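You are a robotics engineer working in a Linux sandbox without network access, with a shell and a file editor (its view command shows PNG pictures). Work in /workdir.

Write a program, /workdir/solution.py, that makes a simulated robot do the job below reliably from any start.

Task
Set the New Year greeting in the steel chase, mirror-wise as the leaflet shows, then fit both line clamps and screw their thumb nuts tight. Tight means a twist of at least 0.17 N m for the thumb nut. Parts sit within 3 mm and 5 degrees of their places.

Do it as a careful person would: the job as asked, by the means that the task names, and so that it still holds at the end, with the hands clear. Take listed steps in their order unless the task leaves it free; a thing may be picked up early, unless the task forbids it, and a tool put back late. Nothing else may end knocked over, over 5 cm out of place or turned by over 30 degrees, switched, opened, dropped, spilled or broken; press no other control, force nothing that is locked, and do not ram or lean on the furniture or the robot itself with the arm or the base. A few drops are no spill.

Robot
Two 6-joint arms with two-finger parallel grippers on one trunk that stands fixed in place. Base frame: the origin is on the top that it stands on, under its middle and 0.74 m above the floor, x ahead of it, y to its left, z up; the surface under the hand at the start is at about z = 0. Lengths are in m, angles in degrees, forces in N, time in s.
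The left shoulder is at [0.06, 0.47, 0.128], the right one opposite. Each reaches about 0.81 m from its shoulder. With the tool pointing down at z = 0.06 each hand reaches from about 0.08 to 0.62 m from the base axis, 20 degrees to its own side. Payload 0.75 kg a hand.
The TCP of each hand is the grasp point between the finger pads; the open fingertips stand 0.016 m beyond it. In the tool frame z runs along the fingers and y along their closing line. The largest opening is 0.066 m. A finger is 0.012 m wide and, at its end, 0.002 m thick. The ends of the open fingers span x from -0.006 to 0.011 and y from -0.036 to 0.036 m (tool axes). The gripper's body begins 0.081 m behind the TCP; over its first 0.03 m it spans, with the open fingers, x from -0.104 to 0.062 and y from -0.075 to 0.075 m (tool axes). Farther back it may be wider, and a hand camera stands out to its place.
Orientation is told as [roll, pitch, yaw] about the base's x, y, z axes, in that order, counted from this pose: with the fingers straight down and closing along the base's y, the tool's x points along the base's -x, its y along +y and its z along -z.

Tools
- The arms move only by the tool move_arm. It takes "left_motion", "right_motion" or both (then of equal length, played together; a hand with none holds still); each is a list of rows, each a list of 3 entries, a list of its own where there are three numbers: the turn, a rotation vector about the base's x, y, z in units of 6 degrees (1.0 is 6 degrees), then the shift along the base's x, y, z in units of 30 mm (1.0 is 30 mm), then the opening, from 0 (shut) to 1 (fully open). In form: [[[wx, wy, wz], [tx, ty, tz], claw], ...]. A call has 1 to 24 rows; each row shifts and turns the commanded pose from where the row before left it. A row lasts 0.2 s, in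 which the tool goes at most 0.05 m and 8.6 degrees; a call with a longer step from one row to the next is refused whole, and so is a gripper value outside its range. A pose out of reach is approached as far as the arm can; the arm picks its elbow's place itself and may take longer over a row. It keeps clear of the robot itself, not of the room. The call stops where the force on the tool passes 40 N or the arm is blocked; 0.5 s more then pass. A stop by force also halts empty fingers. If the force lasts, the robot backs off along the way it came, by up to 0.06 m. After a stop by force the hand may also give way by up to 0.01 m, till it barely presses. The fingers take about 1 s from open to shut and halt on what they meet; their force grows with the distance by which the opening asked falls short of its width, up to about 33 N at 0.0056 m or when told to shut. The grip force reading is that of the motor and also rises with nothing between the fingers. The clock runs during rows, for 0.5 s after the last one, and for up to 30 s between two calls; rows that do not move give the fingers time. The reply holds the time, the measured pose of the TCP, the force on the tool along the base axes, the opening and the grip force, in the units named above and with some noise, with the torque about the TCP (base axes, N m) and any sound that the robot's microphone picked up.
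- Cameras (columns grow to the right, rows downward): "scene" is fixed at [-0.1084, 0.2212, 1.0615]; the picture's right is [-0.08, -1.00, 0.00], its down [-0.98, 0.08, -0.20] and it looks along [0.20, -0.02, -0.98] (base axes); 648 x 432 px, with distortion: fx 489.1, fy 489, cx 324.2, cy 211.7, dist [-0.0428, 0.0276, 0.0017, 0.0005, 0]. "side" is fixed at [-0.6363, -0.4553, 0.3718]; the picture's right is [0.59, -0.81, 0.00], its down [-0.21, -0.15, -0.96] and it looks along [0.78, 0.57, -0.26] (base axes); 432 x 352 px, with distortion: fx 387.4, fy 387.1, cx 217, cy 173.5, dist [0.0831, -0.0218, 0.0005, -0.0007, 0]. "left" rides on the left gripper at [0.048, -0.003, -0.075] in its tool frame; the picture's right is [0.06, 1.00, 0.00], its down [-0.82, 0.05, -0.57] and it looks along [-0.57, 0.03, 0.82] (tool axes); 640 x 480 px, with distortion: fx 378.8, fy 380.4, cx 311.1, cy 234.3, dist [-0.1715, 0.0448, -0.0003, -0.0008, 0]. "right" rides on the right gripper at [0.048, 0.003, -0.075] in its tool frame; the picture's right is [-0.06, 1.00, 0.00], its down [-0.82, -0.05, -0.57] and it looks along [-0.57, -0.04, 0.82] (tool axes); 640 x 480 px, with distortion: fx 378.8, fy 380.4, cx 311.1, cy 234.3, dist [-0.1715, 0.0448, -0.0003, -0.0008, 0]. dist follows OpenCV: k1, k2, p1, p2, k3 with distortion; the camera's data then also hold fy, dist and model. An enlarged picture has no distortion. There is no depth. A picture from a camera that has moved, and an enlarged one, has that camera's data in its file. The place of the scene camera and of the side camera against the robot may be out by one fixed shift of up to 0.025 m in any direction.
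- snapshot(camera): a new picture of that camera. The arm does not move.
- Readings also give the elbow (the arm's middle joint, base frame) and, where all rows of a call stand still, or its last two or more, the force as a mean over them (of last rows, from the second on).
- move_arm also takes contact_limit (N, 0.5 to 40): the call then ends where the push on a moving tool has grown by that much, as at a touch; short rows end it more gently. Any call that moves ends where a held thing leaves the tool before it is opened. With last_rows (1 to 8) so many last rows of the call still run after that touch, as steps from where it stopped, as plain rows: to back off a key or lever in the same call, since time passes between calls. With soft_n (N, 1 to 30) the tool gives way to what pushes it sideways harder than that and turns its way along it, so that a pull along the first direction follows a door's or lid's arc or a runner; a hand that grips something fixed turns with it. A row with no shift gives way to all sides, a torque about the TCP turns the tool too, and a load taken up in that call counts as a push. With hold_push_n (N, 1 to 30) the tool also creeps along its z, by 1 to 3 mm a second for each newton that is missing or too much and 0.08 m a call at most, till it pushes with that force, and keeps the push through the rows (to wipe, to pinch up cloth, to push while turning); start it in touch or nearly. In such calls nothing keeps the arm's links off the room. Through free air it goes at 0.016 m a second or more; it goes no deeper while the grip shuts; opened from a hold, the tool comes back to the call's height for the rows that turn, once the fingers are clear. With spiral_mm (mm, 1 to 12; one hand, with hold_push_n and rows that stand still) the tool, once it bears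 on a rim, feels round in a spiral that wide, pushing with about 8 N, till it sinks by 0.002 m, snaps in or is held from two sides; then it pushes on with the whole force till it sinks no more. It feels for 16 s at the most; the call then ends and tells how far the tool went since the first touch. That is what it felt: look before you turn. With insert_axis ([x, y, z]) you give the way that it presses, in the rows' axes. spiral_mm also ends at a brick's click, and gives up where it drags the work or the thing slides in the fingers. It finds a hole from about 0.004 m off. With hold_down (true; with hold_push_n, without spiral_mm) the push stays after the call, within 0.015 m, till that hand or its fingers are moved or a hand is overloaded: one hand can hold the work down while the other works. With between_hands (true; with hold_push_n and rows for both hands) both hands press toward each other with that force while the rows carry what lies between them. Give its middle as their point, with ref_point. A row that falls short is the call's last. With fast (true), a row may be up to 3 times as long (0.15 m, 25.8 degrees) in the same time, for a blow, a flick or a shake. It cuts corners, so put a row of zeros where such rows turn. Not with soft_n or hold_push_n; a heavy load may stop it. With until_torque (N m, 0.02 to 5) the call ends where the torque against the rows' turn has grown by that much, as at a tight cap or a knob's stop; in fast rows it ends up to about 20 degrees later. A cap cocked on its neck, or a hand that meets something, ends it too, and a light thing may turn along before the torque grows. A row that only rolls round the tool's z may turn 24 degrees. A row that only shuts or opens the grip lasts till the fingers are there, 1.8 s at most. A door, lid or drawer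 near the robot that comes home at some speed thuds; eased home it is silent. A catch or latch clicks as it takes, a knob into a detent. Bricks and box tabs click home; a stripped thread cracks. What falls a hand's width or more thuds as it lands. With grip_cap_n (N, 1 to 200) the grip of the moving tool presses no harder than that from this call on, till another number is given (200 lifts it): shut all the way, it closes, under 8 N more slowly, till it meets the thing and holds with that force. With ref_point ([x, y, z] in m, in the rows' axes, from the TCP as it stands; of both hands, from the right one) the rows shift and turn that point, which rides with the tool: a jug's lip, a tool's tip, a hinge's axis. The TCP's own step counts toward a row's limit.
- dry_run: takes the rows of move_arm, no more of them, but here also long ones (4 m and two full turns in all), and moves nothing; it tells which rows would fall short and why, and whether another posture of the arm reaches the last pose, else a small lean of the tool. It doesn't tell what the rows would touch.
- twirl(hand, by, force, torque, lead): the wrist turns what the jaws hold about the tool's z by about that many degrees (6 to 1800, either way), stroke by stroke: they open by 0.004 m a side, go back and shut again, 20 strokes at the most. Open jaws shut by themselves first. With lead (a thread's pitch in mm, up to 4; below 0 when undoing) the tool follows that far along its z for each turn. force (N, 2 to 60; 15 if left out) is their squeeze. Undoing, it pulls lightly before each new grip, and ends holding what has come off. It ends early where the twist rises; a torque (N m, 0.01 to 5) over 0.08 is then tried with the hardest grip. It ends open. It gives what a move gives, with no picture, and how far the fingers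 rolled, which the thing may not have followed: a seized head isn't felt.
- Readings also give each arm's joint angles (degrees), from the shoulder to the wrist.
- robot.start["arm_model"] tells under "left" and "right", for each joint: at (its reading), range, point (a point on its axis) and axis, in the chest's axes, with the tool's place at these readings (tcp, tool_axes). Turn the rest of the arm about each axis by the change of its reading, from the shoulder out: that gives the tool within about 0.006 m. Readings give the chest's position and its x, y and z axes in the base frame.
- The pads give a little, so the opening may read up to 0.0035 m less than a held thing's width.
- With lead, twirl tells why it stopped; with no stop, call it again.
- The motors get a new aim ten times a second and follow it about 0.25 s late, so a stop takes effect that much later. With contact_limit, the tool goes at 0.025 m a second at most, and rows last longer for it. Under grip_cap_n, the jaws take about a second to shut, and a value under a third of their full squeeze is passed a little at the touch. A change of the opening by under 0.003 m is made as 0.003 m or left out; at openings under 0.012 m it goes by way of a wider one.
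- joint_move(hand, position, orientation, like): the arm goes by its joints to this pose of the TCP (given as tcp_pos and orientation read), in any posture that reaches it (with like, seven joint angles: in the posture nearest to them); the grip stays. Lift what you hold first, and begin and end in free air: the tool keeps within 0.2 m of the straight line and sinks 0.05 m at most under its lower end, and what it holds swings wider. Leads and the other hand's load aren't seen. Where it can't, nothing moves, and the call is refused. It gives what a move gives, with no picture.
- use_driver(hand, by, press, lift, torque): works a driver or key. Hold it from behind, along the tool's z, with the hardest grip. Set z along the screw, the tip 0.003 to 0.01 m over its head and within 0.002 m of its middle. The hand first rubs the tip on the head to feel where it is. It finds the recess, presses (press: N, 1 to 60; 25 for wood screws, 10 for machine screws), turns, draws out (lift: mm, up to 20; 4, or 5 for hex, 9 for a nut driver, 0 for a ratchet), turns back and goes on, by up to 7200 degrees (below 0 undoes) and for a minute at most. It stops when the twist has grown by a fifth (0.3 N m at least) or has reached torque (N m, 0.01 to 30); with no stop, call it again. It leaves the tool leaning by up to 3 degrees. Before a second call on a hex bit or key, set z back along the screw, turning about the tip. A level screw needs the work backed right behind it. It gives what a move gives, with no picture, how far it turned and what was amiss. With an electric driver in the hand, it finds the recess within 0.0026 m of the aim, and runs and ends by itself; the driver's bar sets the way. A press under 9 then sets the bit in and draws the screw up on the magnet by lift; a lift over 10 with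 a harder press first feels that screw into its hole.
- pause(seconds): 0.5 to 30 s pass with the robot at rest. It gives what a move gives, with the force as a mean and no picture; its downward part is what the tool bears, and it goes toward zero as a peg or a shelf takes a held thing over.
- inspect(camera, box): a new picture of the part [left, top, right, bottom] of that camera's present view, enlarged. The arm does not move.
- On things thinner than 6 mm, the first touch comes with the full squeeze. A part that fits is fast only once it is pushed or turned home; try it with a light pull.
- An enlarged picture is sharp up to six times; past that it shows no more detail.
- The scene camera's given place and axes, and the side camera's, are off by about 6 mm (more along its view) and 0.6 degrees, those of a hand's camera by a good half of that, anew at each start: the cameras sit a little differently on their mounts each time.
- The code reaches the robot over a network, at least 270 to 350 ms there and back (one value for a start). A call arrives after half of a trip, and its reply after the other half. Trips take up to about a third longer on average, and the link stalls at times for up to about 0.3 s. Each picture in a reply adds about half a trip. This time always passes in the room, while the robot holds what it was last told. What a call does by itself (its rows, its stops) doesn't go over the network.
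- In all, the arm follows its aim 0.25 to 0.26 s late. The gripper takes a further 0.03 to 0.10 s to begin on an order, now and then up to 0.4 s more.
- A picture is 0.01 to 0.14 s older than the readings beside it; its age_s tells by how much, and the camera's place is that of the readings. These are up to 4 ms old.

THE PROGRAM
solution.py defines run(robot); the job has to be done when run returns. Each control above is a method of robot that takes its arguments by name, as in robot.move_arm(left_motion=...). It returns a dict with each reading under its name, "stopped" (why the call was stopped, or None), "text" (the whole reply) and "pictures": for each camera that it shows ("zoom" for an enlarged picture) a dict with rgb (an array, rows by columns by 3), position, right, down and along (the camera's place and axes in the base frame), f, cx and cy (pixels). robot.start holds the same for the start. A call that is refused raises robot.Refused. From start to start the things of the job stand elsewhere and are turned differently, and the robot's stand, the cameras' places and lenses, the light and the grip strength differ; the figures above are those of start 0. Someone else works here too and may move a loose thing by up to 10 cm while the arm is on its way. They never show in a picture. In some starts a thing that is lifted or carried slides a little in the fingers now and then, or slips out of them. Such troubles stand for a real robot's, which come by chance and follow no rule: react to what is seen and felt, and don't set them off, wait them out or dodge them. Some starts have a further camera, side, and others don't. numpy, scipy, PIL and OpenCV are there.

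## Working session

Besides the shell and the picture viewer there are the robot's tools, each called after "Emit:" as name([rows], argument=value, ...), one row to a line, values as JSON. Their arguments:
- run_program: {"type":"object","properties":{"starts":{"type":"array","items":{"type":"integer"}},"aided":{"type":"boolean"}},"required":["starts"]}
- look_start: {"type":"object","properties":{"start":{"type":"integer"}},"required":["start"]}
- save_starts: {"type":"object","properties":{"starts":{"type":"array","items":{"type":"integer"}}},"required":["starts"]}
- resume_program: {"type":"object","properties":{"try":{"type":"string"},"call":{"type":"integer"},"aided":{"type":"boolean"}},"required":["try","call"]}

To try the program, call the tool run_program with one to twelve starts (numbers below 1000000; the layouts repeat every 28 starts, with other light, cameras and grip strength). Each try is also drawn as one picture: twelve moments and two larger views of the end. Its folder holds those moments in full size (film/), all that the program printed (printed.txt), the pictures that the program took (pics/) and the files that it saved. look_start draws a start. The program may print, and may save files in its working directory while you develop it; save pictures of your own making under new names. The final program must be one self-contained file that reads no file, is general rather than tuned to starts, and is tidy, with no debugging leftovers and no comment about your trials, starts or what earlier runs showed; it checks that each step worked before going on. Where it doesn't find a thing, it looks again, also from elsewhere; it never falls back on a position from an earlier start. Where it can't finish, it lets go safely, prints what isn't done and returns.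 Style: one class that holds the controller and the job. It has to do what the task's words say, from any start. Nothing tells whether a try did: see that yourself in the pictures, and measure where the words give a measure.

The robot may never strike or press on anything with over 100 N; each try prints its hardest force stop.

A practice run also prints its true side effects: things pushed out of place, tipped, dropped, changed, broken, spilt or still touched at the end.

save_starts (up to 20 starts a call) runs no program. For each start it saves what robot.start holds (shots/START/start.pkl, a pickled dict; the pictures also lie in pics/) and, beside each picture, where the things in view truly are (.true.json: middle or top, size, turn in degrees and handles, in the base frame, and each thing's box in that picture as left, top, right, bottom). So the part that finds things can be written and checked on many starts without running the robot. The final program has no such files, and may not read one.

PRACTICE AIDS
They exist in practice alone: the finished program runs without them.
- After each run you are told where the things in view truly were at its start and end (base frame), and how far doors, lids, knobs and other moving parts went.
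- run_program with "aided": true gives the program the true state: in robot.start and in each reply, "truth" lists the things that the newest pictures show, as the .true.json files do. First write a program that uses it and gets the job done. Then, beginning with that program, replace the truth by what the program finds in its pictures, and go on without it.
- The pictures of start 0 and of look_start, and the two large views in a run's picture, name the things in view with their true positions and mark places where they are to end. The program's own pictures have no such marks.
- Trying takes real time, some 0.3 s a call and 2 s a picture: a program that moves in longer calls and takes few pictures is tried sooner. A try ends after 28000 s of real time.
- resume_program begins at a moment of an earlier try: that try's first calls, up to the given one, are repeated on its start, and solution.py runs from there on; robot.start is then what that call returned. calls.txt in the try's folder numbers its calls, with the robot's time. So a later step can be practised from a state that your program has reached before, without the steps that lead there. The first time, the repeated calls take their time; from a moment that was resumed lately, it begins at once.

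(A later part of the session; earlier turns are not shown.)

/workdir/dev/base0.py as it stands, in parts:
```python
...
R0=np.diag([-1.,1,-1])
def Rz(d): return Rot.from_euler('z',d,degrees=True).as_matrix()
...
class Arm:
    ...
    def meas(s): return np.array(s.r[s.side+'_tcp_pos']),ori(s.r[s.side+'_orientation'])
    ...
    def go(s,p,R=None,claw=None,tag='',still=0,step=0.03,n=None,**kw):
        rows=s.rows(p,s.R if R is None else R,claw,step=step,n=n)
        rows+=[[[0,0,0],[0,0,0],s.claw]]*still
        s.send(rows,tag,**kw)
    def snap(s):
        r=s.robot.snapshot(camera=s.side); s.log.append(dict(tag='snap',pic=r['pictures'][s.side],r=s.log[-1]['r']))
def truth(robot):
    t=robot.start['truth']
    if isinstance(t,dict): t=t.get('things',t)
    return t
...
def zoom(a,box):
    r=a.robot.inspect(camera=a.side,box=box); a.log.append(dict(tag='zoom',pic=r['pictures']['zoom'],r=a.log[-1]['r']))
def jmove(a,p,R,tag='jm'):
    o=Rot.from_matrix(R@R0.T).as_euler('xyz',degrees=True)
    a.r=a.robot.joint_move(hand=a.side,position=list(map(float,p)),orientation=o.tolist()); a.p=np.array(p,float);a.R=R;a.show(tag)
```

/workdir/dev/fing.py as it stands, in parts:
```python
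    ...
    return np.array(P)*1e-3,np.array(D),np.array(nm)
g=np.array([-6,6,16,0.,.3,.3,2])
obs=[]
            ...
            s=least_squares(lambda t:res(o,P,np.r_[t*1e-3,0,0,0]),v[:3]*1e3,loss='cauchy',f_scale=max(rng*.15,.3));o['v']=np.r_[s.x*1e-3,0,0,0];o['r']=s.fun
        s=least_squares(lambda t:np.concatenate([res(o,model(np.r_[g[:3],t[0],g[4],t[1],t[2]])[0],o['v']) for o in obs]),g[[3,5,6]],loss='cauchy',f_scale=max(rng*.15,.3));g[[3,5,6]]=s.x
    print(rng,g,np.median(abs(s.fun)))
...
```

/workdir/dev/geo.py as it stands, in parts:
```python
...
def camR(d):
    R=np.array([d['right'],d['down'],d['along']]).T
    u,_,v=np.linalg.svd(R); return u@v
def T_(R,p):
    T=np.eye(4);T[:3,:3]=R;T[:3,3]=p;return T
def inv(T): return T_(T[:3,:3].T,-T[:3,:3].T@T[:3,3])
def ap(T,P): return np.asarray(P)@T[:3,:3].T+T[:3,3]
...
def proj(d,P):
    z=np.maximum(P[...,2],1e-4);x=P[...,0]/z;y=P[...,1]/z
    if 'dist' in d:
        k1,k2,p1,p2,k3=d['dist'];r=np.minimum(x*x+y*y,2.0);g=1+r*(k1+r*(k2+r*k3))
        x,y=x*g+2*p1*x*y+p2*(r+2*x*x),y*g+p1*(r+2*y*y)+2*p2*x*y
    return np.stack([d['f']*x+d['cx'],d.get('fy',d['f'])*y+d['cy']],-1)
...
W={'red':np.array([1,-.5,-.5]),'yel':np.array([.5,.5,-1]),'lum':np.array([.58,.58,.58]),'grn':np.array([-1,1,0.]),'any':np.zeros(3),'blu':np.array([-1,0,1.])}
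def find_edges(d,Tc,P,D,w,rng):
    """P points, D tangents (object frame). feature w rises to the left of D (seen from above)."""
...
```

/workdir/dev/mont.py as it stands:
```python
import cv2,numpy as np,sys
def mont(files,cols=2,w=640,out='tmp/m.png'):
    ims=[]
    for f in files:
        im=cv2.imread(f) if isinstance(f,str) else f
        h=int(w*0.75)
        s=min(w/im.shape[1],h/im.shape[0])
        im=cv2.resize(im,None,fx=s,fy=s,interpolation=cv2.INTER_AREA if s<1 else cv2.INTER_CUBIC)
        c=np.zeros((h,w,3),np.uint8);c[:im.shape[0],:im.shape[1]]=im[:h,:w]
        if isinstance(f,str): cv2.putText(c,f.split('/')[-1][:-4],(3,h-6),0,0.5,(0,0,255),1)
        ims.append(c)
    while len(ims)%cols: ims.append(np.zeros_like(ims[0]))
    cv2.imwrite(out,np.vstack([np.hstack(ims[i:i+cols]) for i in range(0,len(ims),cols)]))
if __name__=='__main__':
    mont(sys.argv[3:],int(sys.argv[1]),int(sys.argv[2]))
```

```bash
cd /workdir && sed -i 's/^g=np.array(\[-6,6,16,0.,.3,.3,2\])/g=np.array([-6,6,16,-0.2,.3,.1,2.5])/; s/np.r_\[g\[:3\],t\[0\],g\[4\],t\[1\],t\[2\]\]/np.r_[-t[3],t[3],16,t[0],g[4],t[1],t[2]]/; s/g\[\[3,5,6\]\],loss/g[[3,5,6,1]],loss/; s/g\[\[3,5,6\]\]=s.x/g[[3,5,6,1]]=s.x;g[0]=-g[1]/' dev/fing.py && cat >> dev/fing.py <<'E'
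ims=[]
for o in obs[4:10]:
    im=cv2.resize((255*(o['d']['rgb'][...,::-1]/255)**.55).astype(np.uint8),None,fx=2,fy=2)
    for u in proj(o['d'],ap(inv(T_(np.eye(3),o['v'][:3])@o['M']),P)): cv2.circle(im,tuple(np.round(u*2+.5).astype(int)),2,(0,255,0),-1)
    ims.append(im[240:700,180:1080])
cv2.imwrite('tmp/m.png',np.vstack([np.hstack(ims[i:i+2]) for i in range(0,6,2)]))
E
python3 dev/fing.py
```

```text
{0.066, 0.0659, 0.0661}
reported mount [ 1.31  0.76 -0.28  0.    0.02  0.3 ] [0.16 0.13 0.48 1.12 0.97 0.92]
reported mount [-0.19 -1.18 -0.25 -0.09  0.03  0.23] [0.16 0.13 0.54 1.18 1.2  1.07]
22 [-4.61  4.61 16.   -0.16  0.3   0.09  6.1 ] 0.3815802642555306
16 [-4.34  4.34 16.   -0.16  0.3   0.09  6.66] 0.24627606822917422
10 [-4.29  4.29 16.   -0.16  0.3   0.1   6.71] 0.2214900464929953
6 [-4.28  4.28 16.   -0.16  0.3   0.1   6.68] 0.209610673025112
3 [-4.27  4.27 16.   -0.16  0.3   0.09  6.67] 0.17701795981003823
3 [-4.28  4.28 16.   -0.16  0.3   0.09  6.62] 0.17560870426291939
2 [-4.27  4.27 16.   -0.17  0.3   0.09  6.61] 0.1505126149124199
[-3.3   0.75  0.65] [2.54 1.94 3.48] [-2.69 -0.63  0.35] [3.4  1.54 3.99]
[ 0.02  0.01  0.03  0.    0.01  0.01 -0.05 -0.04 -0.04 -0.05 -0.12 -0.14  0.02  0.01 -0.   -0.03 -0.02 -0.03 -0.04  0.05  0.05  0.02  0.01  0.01 -0.   -0.   -0.02  0.02  0.    0.01 -0.04 -0.03  0.05
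  0.03 -0.    0.    0.    0.02  0.03  0.03  0.02  0.03  0.05  0.03  0.01  0.   -0.01 -0.04 -0.03 -0.01 -0.02  0.04  0.01  0.01  0.01  0.   -0.01  0.04  0.01  0.04  0.02  0.01  0.01  0.01]
[0.26 0.15 0.12 0.15 0.12 0.1  0.13 0.07 0.2  0.24 0.25 0.15 0.1  0.15 0.11 0.24 0.25 0.12 0.13 0.27 0.15 0.29 0.16 0.21 0.14 0.24 0.14 0.23 0.08 0.13 0.1  0.16 0.13 0.13 0.08 0.26 0.18 0.19 0.2
 0.09 0.25 0.25 0.14 0.16 0.29 0.1  0.13 0.14 0.15 0.13 0.13 0.29 0.22 0.16 0.15 0.17]
[[ 0.06 -0.12  0.25]
 [-0.27  0.38 -0.38]
 [ 0.08  0.07 -0.26]]
```

View /workdir/tmp/m.png

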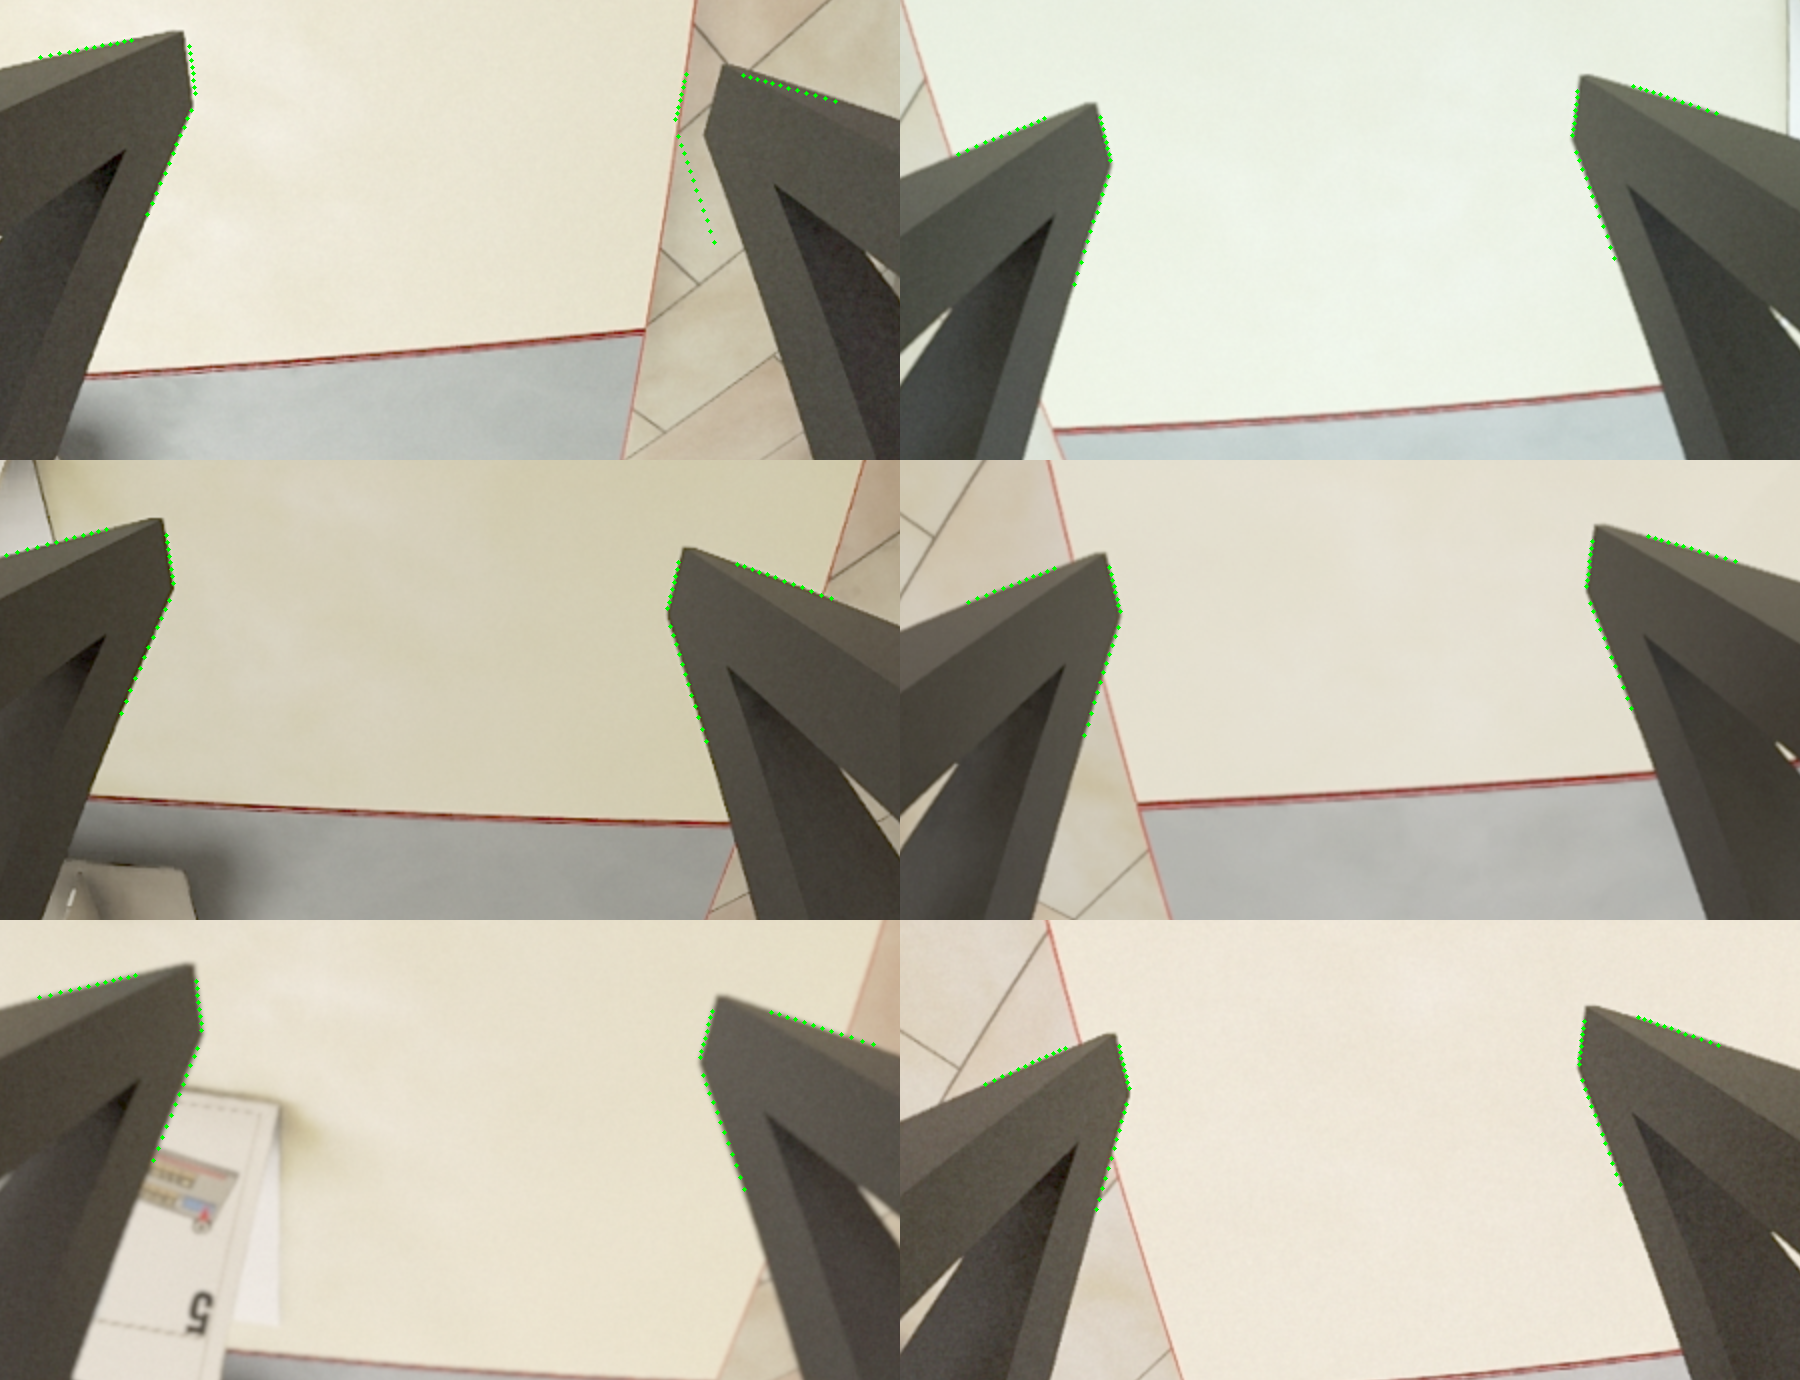

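```bash
cd /workdir && python3 - <<'E'
import pickle,numpy as np,cv2,sys
sys.path.insert(0,'dev')
from mont import mont
L=pickle.load(open('runs/005_start0/log.pkl','rb'))
ims=[]
for side in L:
    for i,e in enumerate(L[side]):
        if 'pic' in e:
            op=e['r'][side+'_opening']
            if op<0.06: print(side,i,op,e['tag']);ims.append((255*(e['pic']['rgb'][...,::-1]/255)**.45).astype(np.uint8))
mont(ims,2,900)
E
```

```text
Traceback (most recent call last):
  File "<stdin>", line 11, in <module>
  File "/workdir/dev/mont.py", line 13, in mont
    cv2.imwrite(out,np.vstack([np.hstack(ims[i:i+cols]) for i in range(0,len(ims),cols)]))
                    ~~~~~~~~~^^^^^^^^^^^^^^^^^^^^^^^^^^^^^^^^^^^^^^^^^^^^^^^^^^^^^^^^^^^^
ValueError: need at least one array to concatenate
```

View /workdir/tmp/m.png

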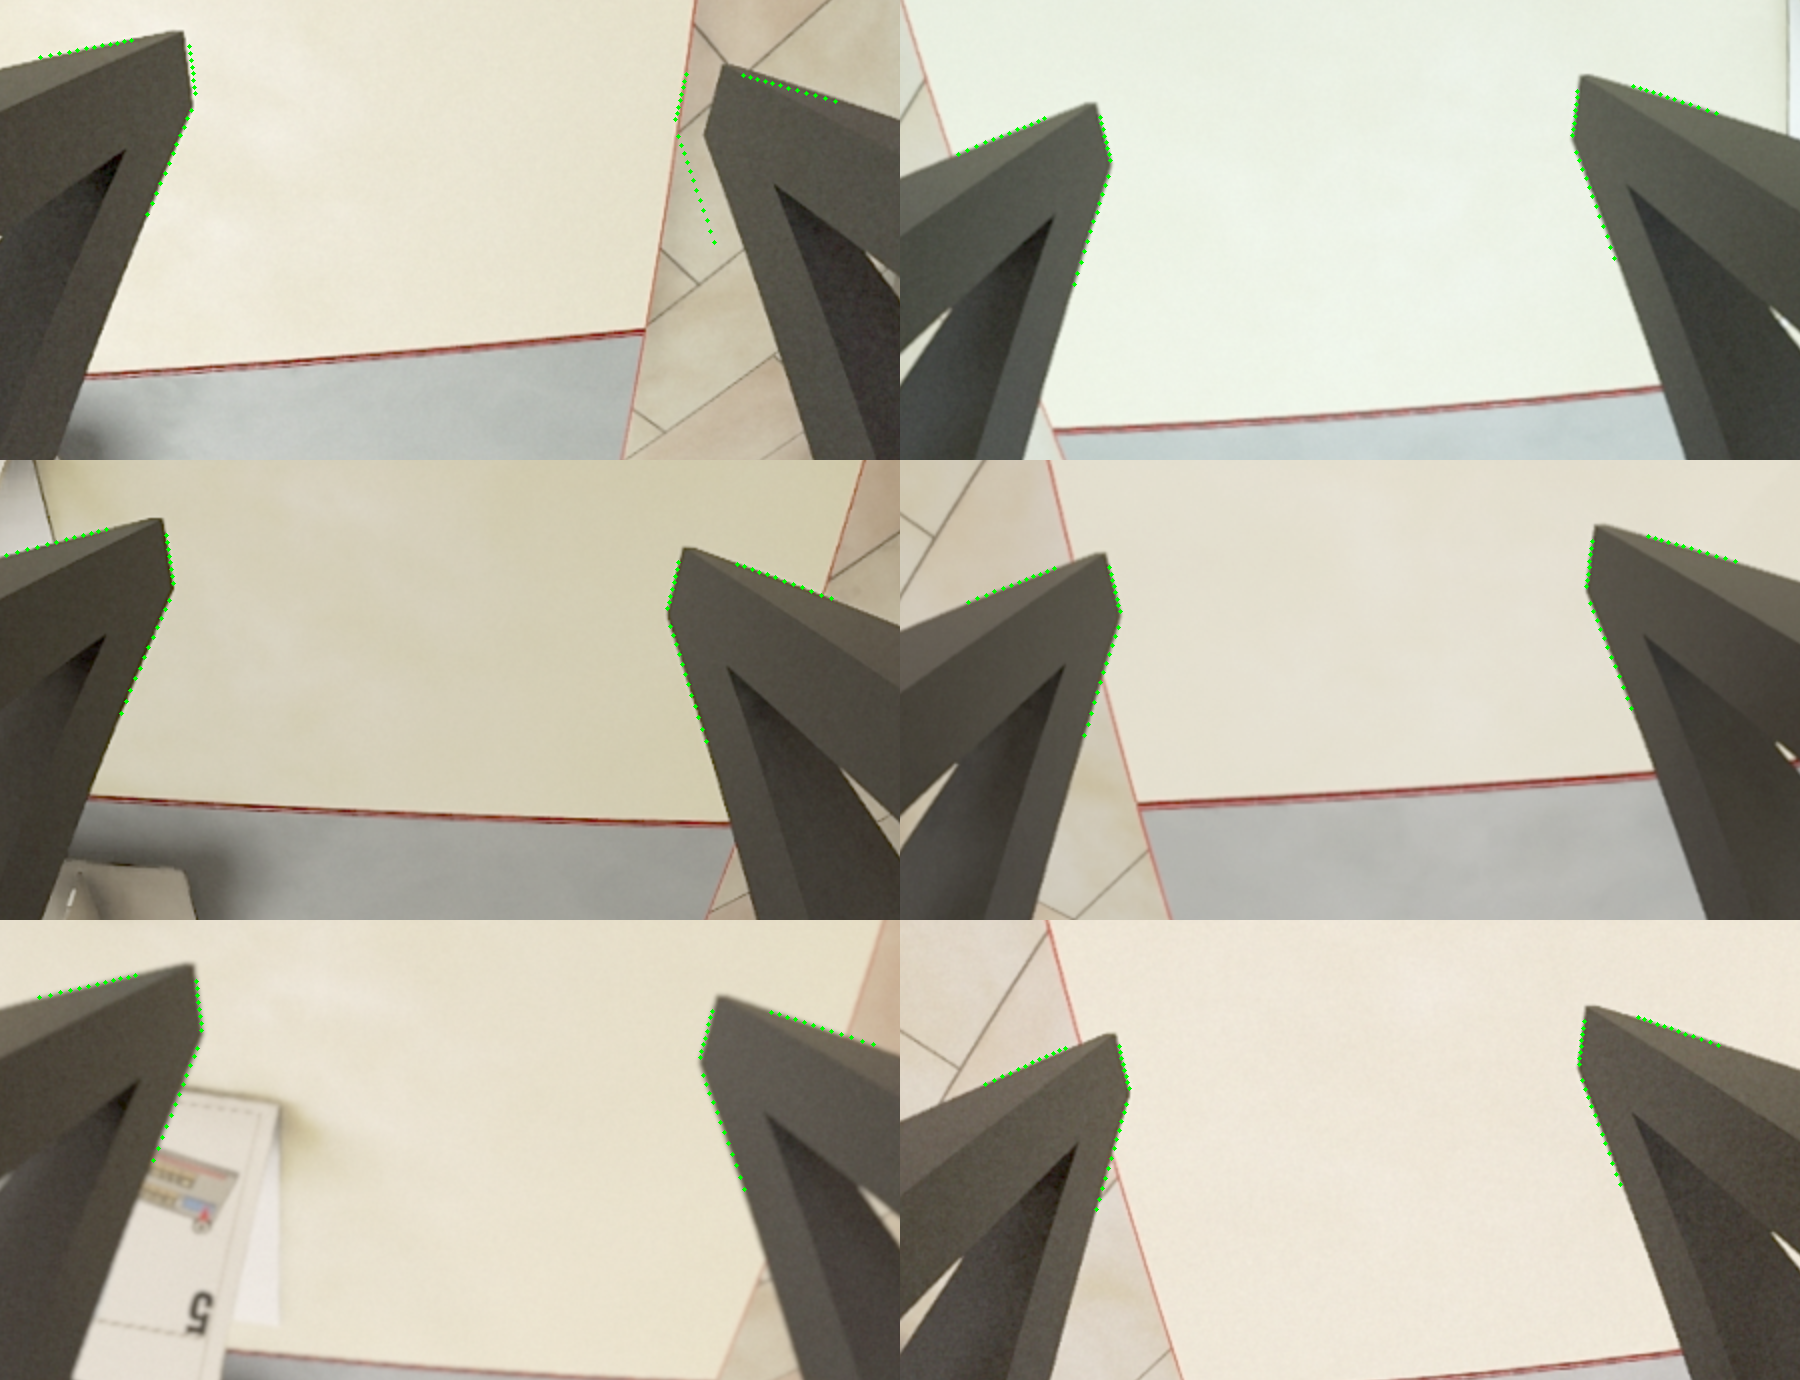

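```bash
cd /workdir && cat dev/base0.py > solution.py && cat >> solution.py <<'E'

def run(robot):
    import time,builtins
    T=truth(robot);t0=time.time()
    ch=[t for t in T if 'chase' in t['name']][0]
    c=np.array(ch['centre'])*[1,1,0];Rc=Rz(ch['yaw'])
    Arm.show0=Arm.show
    import io,contextlib
    A={s:Arm(robot,s) for s in('left','right')}
    grid={'left':dict(H=(-52,75),clamp=(25,75),nut=(-52,25),Y=(52,25),star=(-52,-25),A=(0,-25),six=(52,-25),P=(-52,-75),two=(0,-75),spacer=(52,-75)),
          'right':dict(clamp=(-25,75),nut=(52,75),spacer=(-52,25),R=(52,-25),seven=(-52,-75),V=(0,-75),zero=(52,-75))}
    with contextlib.redirect_stdout(io.StringIO()):
        for side,sg in(('right',-1),('left',1)): jmove(A[side],[.38,.47*sg,.2],R0)
        for side,sg in(('right',-1),('left',1)):
            a=A[side];fl=0 if sg>0 else 180
            jmove(a,[.33,.40*sg,.07],Rz(-90*sg)@R0)
            for op in(1,.66,.33,.15,0):
                a.go(a.p,claw=op,still=3,tag='fing');a.snap()
            zoom(a,[230,110,390,230]);a.go(a.p+[0,0,.08],claw=1)
            for dy in(0,-50,50):
                jmove(a,c+Rc@[-.03*sg,0,.11],Rz(ch['yaw']+fl+dy)@R0);a.go(a.p-[0,0,.03],tag='roll');a.snap();a.go(a.p+[0,0,.03])
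            cl=[t for t in T if 'clamp' in t['name'] and t['centre'][1]*sg>0][0];Rt=Rz(cl['yaw']);ct=np.array(cl['centre'])*[1,1,0]-Rt@[.025*sg,.075,0]
            for name,(x,y) in grid[side].items():
                for dy,back in((0,.028),(35*np.sign(y)*-sg,-.005)):
                    R=Rz(cl['yaw']+fl+dy)@R0;P=ct+Rt@[x*1e-3,y*1e-3,.025 if name not in('clamp','nut') else .017]
                    p=P-R[:,0]*back;p[2]=.075
                    a.go(p+[0,0,.015],R);a.go(p,tag=name)
                    m,Rm=a.meas();q=Rm.T@(P-m)-[.048,-.003*sg,-.075];al=np.array([-.574,.0345*sg,.818]);ri=np.array([.06*sg,.9982,0]);dn=np.cross(al,ri)
                    u,v=311+379*q@ri/(q@al),234+380*q@dn/(q@al);v=max(v,78)
                    zoom(a,[int(u-100),int(v-75),int(u+100),int(v+75)])
            a.go(a.p+[0,0,.08]);jmove(a,[.38,.47*sg,.2],R0)
    pickle.dump({s:A[s].log for s in A},open('log.pkl','wb'));print('sim',A['left'].r['time_s'],'real',t0,time.time())
E
```

```text
(no output)
```

Emit:
run_program(starts=[0,20], aided=true)

```text
start 0: the program ran to its end; ended at 201 s after 158 calls; force stops 0; side effects: none; picture: runs/008_start0/film.png
truly, at the start (base frame, m): steel type chase middle [0.193, 0.018, 0.015], turned -102.0 degrees; blank spacer middle [0.129, -0.194, 0.017], turned -100.0 degrees; letter h type middle [0.18, 0.332, 0.019], turned -84.0 degrees; letter a type middle [0.086, 0.27, 0.019], turned -84.0 degrees; letter p type middle [0.08, -0.186, 0.019], turned -100.0 degrees; letter p type middle [0.031, 0.317, 0.019], turned -84.0 degrees; letter y type middle [0.141, 0.223, 0.019], turned -84.0 degrees; blank spacer middle [0.042, 0.213, 0.017], turned -84.0 degrees; line clamp middle [0.188, 0.258, 0.013],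 turned -84.0 degrees; star type middle [0.071, -0.237, 0.019], turned -100.0 degrees; figure two type middle [0.12, -0.246, 0.019], turned -100.0 degrees; figure nought type middle [0.013, -0.28, 0.019], turned -100.0 degrees; figure two type middle [0.036, 0.265, 0.019], turned -84.0 degrees; figure seven type middle [0.031, -0.177, 0.019], turned -100.0 degrees; star type middle [0.081, 0.322, 0.019], turned -84.0 degrees; line clamp middle [0.174, -0.23, 0.013], turned -100.0 degrees
truly, at the end (base frame, m): steel type chase middle [0.193, 0.018, 0.015], turned -102.0 degrees; blank spacer middle [0.129, -0.194, 0.017], turned -100.0 degrees; letter h type middle [0.18, 0.332, 0.019], turned -84.0 degrees; letter a type middle [0.086, 0.27, 0.019], turned -84.0 degrees; letter p type middle [0.08, -0.186, 0.019], turned -100.0 degrees; letter p type middle [0.031, 0.317, 0.019], turned -84.0 degrees; letter y type middle [0.141, 0.223, 0.019], turned -84.0 degrees; blank spacer middle [0.042, 0.213, 0.017], turned -84.0 degrees; line clamp middle [0.164, 0.277, 0.013], turned -87.0 degrees; star type middle [0.071, -0.237, 0.019], turned -100.0 degrees; figure two type middle [0.12, -0.246, 0.019], turned -100.0 degrees; figure nought type middle [0.013, -0.28, 0.019], turned -100.0 degrees; figure two type middle [0.036, 0.265, 0.019], turned -84.0 degrees; figure seven type middle [0.031, -0.177, 0.019], turned -100.0 degrees; star type middle [0.081, 0.322, 0.019], turned -84.0 degrees; line clamp middle [0.174, -0.23, 0.013], turned -100.0 degrees
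sim 200.5 real 1798944924.0504272 1798945076.2580762

start 20: the program ran to its end; ended at 189 s after 158 calls; force stops 0; side effects: none; picture: runs/008_start20/film.png
truly, at the start (base frame, m): steel type chase middle [0.27, 0.054, 0.015], turned -88.0 degrees; blank spacer middle [0.172, -0.105, 0.017], turned -91.0 degrees; letter h type middle [0.324, 0.351, 0.019], turned -94.0 degrees; letter a type middle [0.22, 0.306, 0.019], turned -94.0 degrees; letter p type middle [0.122, -0.104, 0.019], turned -91.0 degrees; letter p type middle [0.174, 0.361, 0.019], turned -94.0 degrees; letter y type middle [0.267, 0.251, 0.019], turned -94.0 degrees; blank spacer middle [0.167, 0.258, 0.017], turned -94.0 degrees; line clamp middle [0.318, 0.276, 0.013], turned -94.0 degrees; star type middle [0.121, -0.156, 0.019], turned -91.0 degrees; figure two type middle [0.171, -0.157, 0.019], turned -91.0 degrees; figure nought type middle [0.07, -0.206, 0.019], turned -91.0 degrees; figure two type middle [0.17, 0.309, 0.019], turned -94.0 degrees; figure seven type middle [0.073, -0.103, 0.019], turned -91.0 degrees; star type middle [0.224, 0.358, 0.019], turned -94.0 degrees; line clamp middle [0.222, -0.134, 0.013], turned -91.0 degrees
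truly, at the end (base frame, m): steel type chase middle [0.27, 0.054, 0.015], turned -88.0 degrees; blank spacer middle [0.172, -0.105, 0.017], turned -91.0 degrees; letter h type middle [0.324, 0.351, 0.019], turned -94.0 degrees; letter a type middle [0.22, 0.306, 0.019], turned -94.0 degrees; letter p type middle [0.122, -0.104, 0.019], turned -91.0 degrees; letter p type middle [0.174, 0.361, 0.019], turned -94.0 degrees; letter y type middle [0.267, 0.251, 0.019], turned -94.0 degrees; blank spacer middle [0.167, 0.258, 0.017], turned -94.0 degrees; line clamp middle [0.318, 0.276, 0.013], turned -94.0 degrees; star type middle [0.121, -0.156, 0.019], turned -91.0 degrees; figure two type middle [0.171, -0.157, 0.019], turned -91.0 degrees; figure nought type middle [0.07, -0.206, 0.019], turned -91.0 degrees; figure two type middle [0.17, 0.309, 0.019], turned -94.0 degrees; figure seven type middle [0.073, -0.103, 0.019], turned -91.0 degrees; star type middle [0.224, 0.358, 0.019], turned -94.0 degrees; line clamp middle [0.222, -0.134, 0.013], turned -91.0 degrees
sim 188.9 real 1798944923.9807854 1798945067.5576909
```

```bash
cd /workdir && python3 - <<'E'
import pickle,numpy as np,cv2,sys
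sys.path.insert(0,'dev')
from mont import mont
L=pickle.load(open('runs/008_start20/log.pkl','rb'))
ims=[];z=[]
for side in L:
    for i,e in enumerate(L[side]):
        if 'pic' not in e: tag=e['tag'];continue
        im=e['pic']['rgb'][...,::-1]
        if tag=='fing' and side=='left': ims.append((255*(im/255)**.5).astype(np.uint8));print(e['r'][side+'_opening'])
        elif e['tag']=='zoom': z.append(im)
mont(ims,3,640);mont(z,7,280,'tmp/m2.png')
E
```

```text
0.0659
0.044
0.0219
0.01
0.0
0.0
```

View /workdir/tmp/m.png

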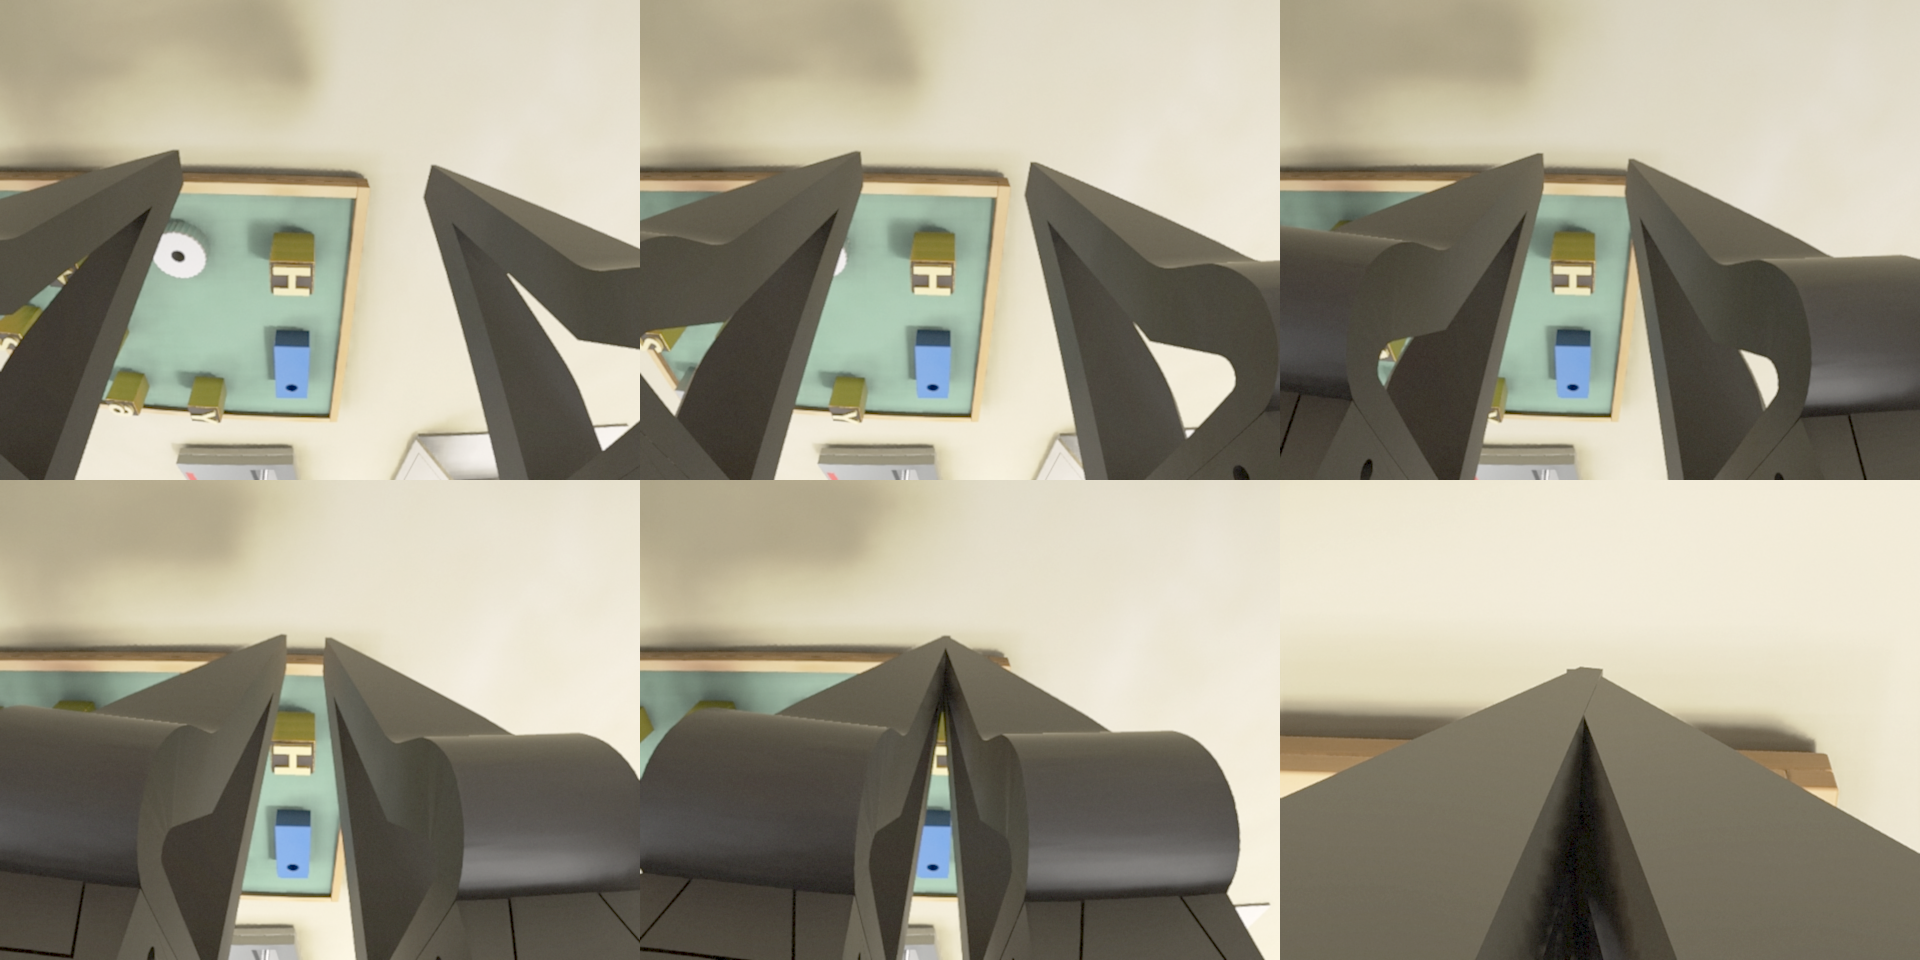

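View /workdir/tmp/m2.png

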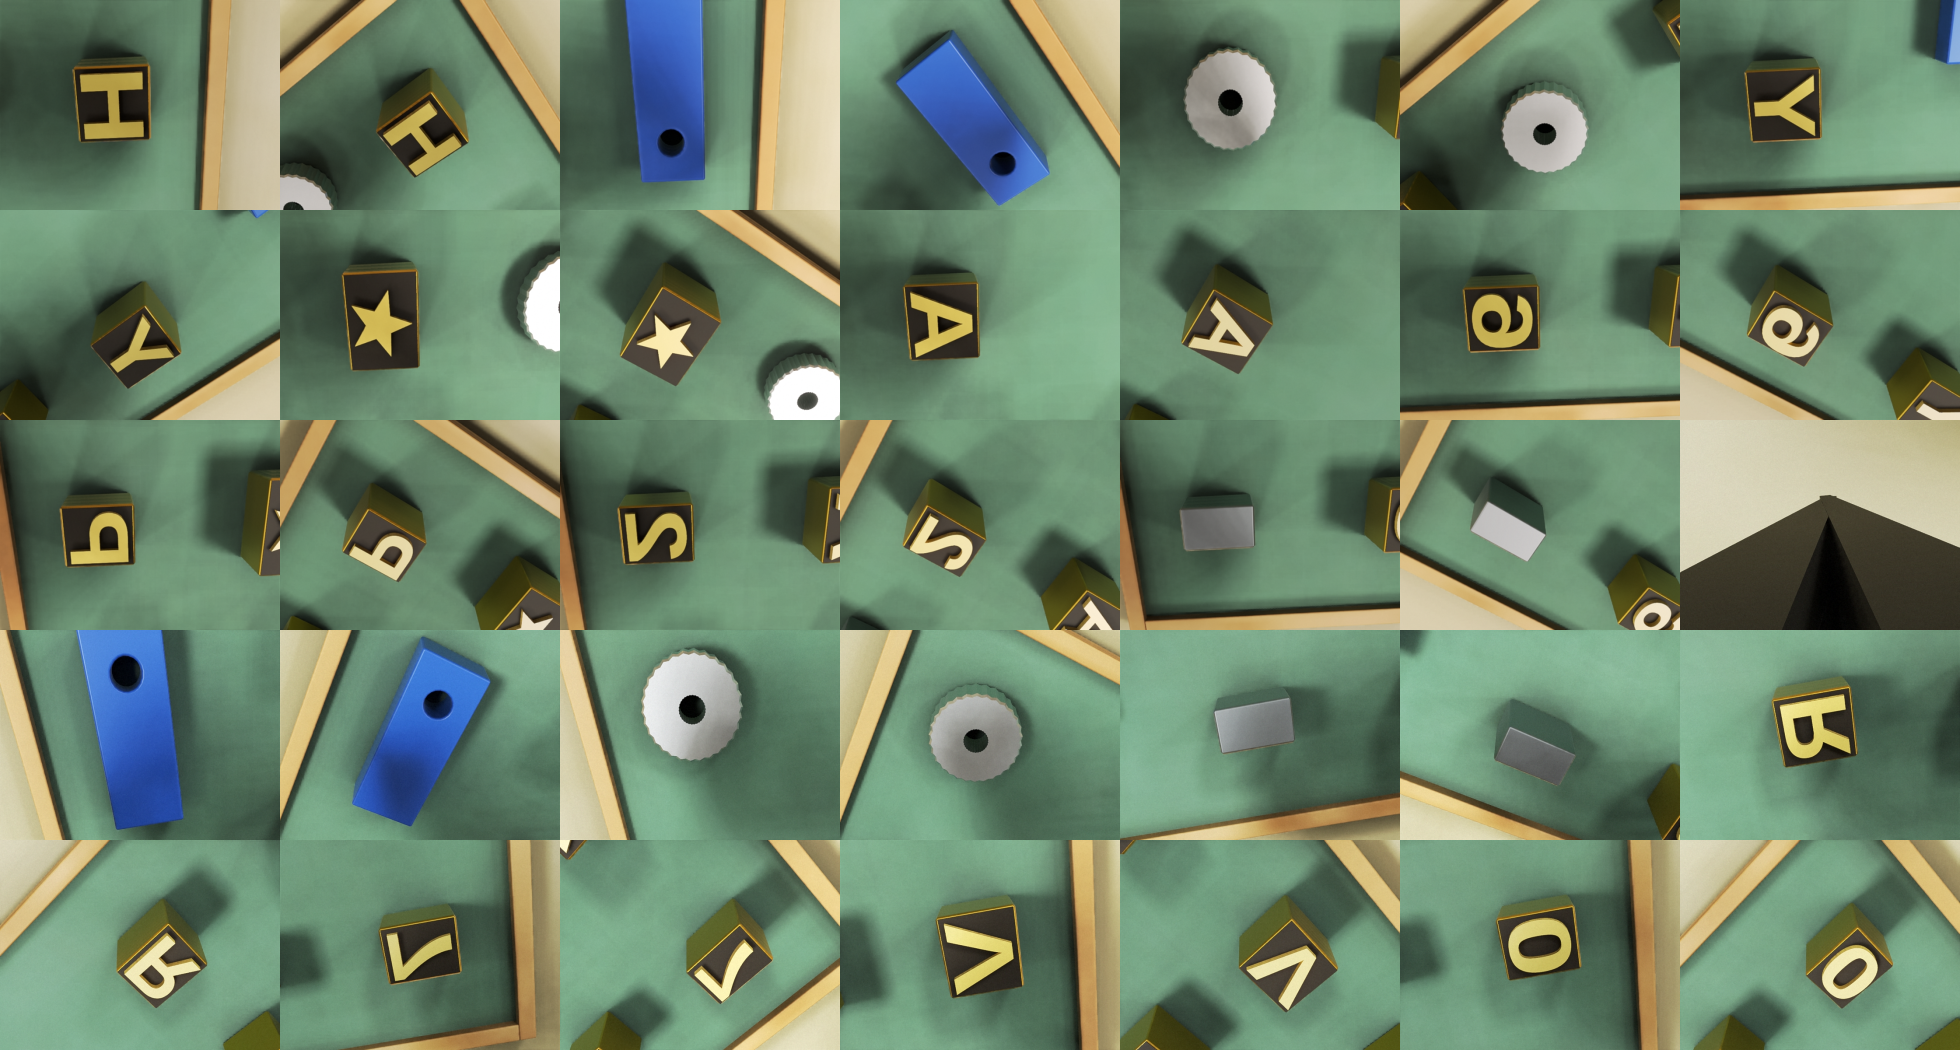

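```bash
cd /workdir && cat > dev/fing2.py <<'E'
import sys; sys.path.insert(0,'dev')
from geo import *
from scipy.optimize import least_squares
np.set_printoptions(precision=2,suppress=True,linewidth=200)
def mount(sg):
    al=np.array([-.574,.0345*sg,.818]);ri=np.array([.06*sg,.9982,0]);return T_(camR(dict(right=ri,down=np.cross(al,ri),along=al)),[.048,-.003*sg,-.075])
def model(g,op):
    P=[];D=[]
    for s in(-1,1):
        m=np.array([1,s,1]);o=np.array([0,op/2,0])
        A=g[0:3];B=g[3:6];C=np.r_[g[6:8],-14];A2=A+[g[10],1.5,0];E=np.r_[g[8:10],-14]
        for k,(a,b,n) in enumerate(((E,A2,12),(A,B,8),(B,C,12))):
            a,b=(a+o)*m,(b+o)*m
            for f in np.linspace(.12,.88,n): P.append(a+(b-a)*f);D.append(-s*(b-a)/np.linalg.norm(b-a))
    return np.array(P)*1e-3,np.array(D)
g=np.array([9,0,16,-1.5,0,16,-6,0,14,9,0.])
groups=[]
for s in range(28):
    st=pickle.load(open(f'shots/{s}/start.pkl','rb'))
    for k,sg in(('left',1),('right',-1)):
        G=dict(M=mount(sg),v=np.zeros(3),obs=[dict(d=st['pictures'][k],op=66.)],sg=sg);groups.append(G)
        if s in(0,20):
            tag=''
            for e in pickle.load(open(f'runs/008_start{s}/log.pkl','rb'))[k]:
                if 'pic' not in e: tag=e['tag']
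                elif tag=='fing' and e['r'][k+'_opening']>0.005: G['obs'].append(dict(d=e['pic'],op=e['r'][k+'_opening']*1e3))
cam=lambda G,v:T_(np.eye(3),v*1e-3)@G['M']
def res(G,g,v): return np.concatenate([np.einsum('ni,ni->n',proj(o['d'],ap(inv(cam(G,v)),model(g,o['op'])[0]))-o['q'],o['n'])*o['ok'] for o in G['obs']])
g0=g.copy()
for rng in(22,16,10,6,3,3,2):
    for G in groups:
        for o in G['obs']:
            P,D=model(g,o['op']);q,n,c,ok,dark=find_edges(o['d'],cam(G,G['v']),P,D,np.tile(W['lum'],(len(P),1)),rng);o['q'],o['n'],o['ok']=q,n,ok&(c>10)
    fs=max(rng*.15,.3)
    for G in groups: s=least_squares(lambda t:res(G,g,t),G['v'],loss='cauchy',f_scale=fs);G['v']=s.x;G['r']=np.median(abs(s.fun))
    U=[G for G in groups if len(G['obs'])>1];mean=np.mean([G['v'] for G in groups if G['r']<max(.4,fs)],0)
    for G in groups: G['v']=G['v']-mean
    g[0:3]-=mean*[1,0,1];g[3:6]-=mean*[1,0,1];g[[6,8]]-=mean[0]
    v0=np.array([G['v'] for G in U])
    s=least_squares(lambda t:np.concatenate([res(G,t[:11],t[11+3*i:14+3*i]) for i,G in enumerate(U)]+[(t[:11]-g)*.05,(t[11:].reshape(-1,3)-v0).mean(0)*3]),np.r_[g,v0.ravel()],loss='cauchy',f_scale=fs);g=s.x[:11]
    print(rng,g,mean,np.median(abs(s.fun)))
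V=np.array([G['v'] for G in groups]);print(V[::2].mean(0),V[::2].std(0),V[1::2].mean(0),V[1::2].std(0),abs(V).max(0));print(np.array([G['r'] for G in groups]));print([G['v'] for G in U])
pickle.dump(V,open('tmp/mounts.pkl','wb'))
E
python3 dev/fing2.py
```

```text
22 [ 15.92  -0.06  14.56  -1.29  -0.13  14.44 -10.49   2.15  14.4   12.02  -7.57] [-0.57  0.02 -0.03] 0.2960581341602968
16 [ 16.02  -0.05  14.6   -1.11  -0.11  15.27 -11.86   2.9   14.52  14.39  -7.06] [-0.49  0.02 -0.96] 0.24931799669044355
10 [ 16.02  -0.04  14.87  -1.03  -0.11  15.17 -11.82   2.92  14.51  14.75  -7.07] [-0.09  0.02 -0.04] 0.23644904516182816
6 [ 16.49  -0.02  15.09  -1.03  -0.11  15.13 -11.83   2.93  14.43  14.96  -7.62] [-0.01  0.02 -0.02] 0.22041366580044697
3 [ 16.94   0.03  15.34  -1.01  -0.11  15.13 -11.87   2.95  14.19  15.52  -8.17] [0.   0.02 0.01] 0.18000047993651264
3 [ 17.78   0.04  15.38  -0.99  -0.11  15.19 -11.88   2.96  14.22  15.52  -9.  ] [-0.02  0.02 -0.05] 0.17751258103397552
2 [ 18.96   0.08  15.54  -0.98  -0.11  15.21 -11.89   2.96  14.16  15.67 -10.27] [0.   0.02 0.01] 0.14931597597325402
[-0.35  0.62  0.25] [2.71 1.98 3.51] [ 0.35 -0.62 -0.25] [3.43 1.57 4.07] [8.22 4.38 8.69]
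[0.18 0.19 0.22 0.08 0.23 0.07 0.08 0.06 0.08 0.12 0.1  0.06 0.08 0.07 0.11 0.17 0.16 0.05 0.06 0.2  0.18 0.25 0.14 0.1  0.11 0.12 0.08 0.14 0.12 0.1  0.15 0.13 0.13 0.13 0.13 0.18 0.19 0.1  0.22
 0.15 0.1  0.2  0.13 0.1  0.1  0.07 0.08 0.09 0.11 0.09 0.11 0.11 0.15 0.11 0.13 0.08]
[array([ 5.35,  0.93, -1.88]), array([-2.09, -0.96,  4.1 ]), array([-0.21,  2.04,  0.22]), array([-3.75, -1.65,  5.67])]
```

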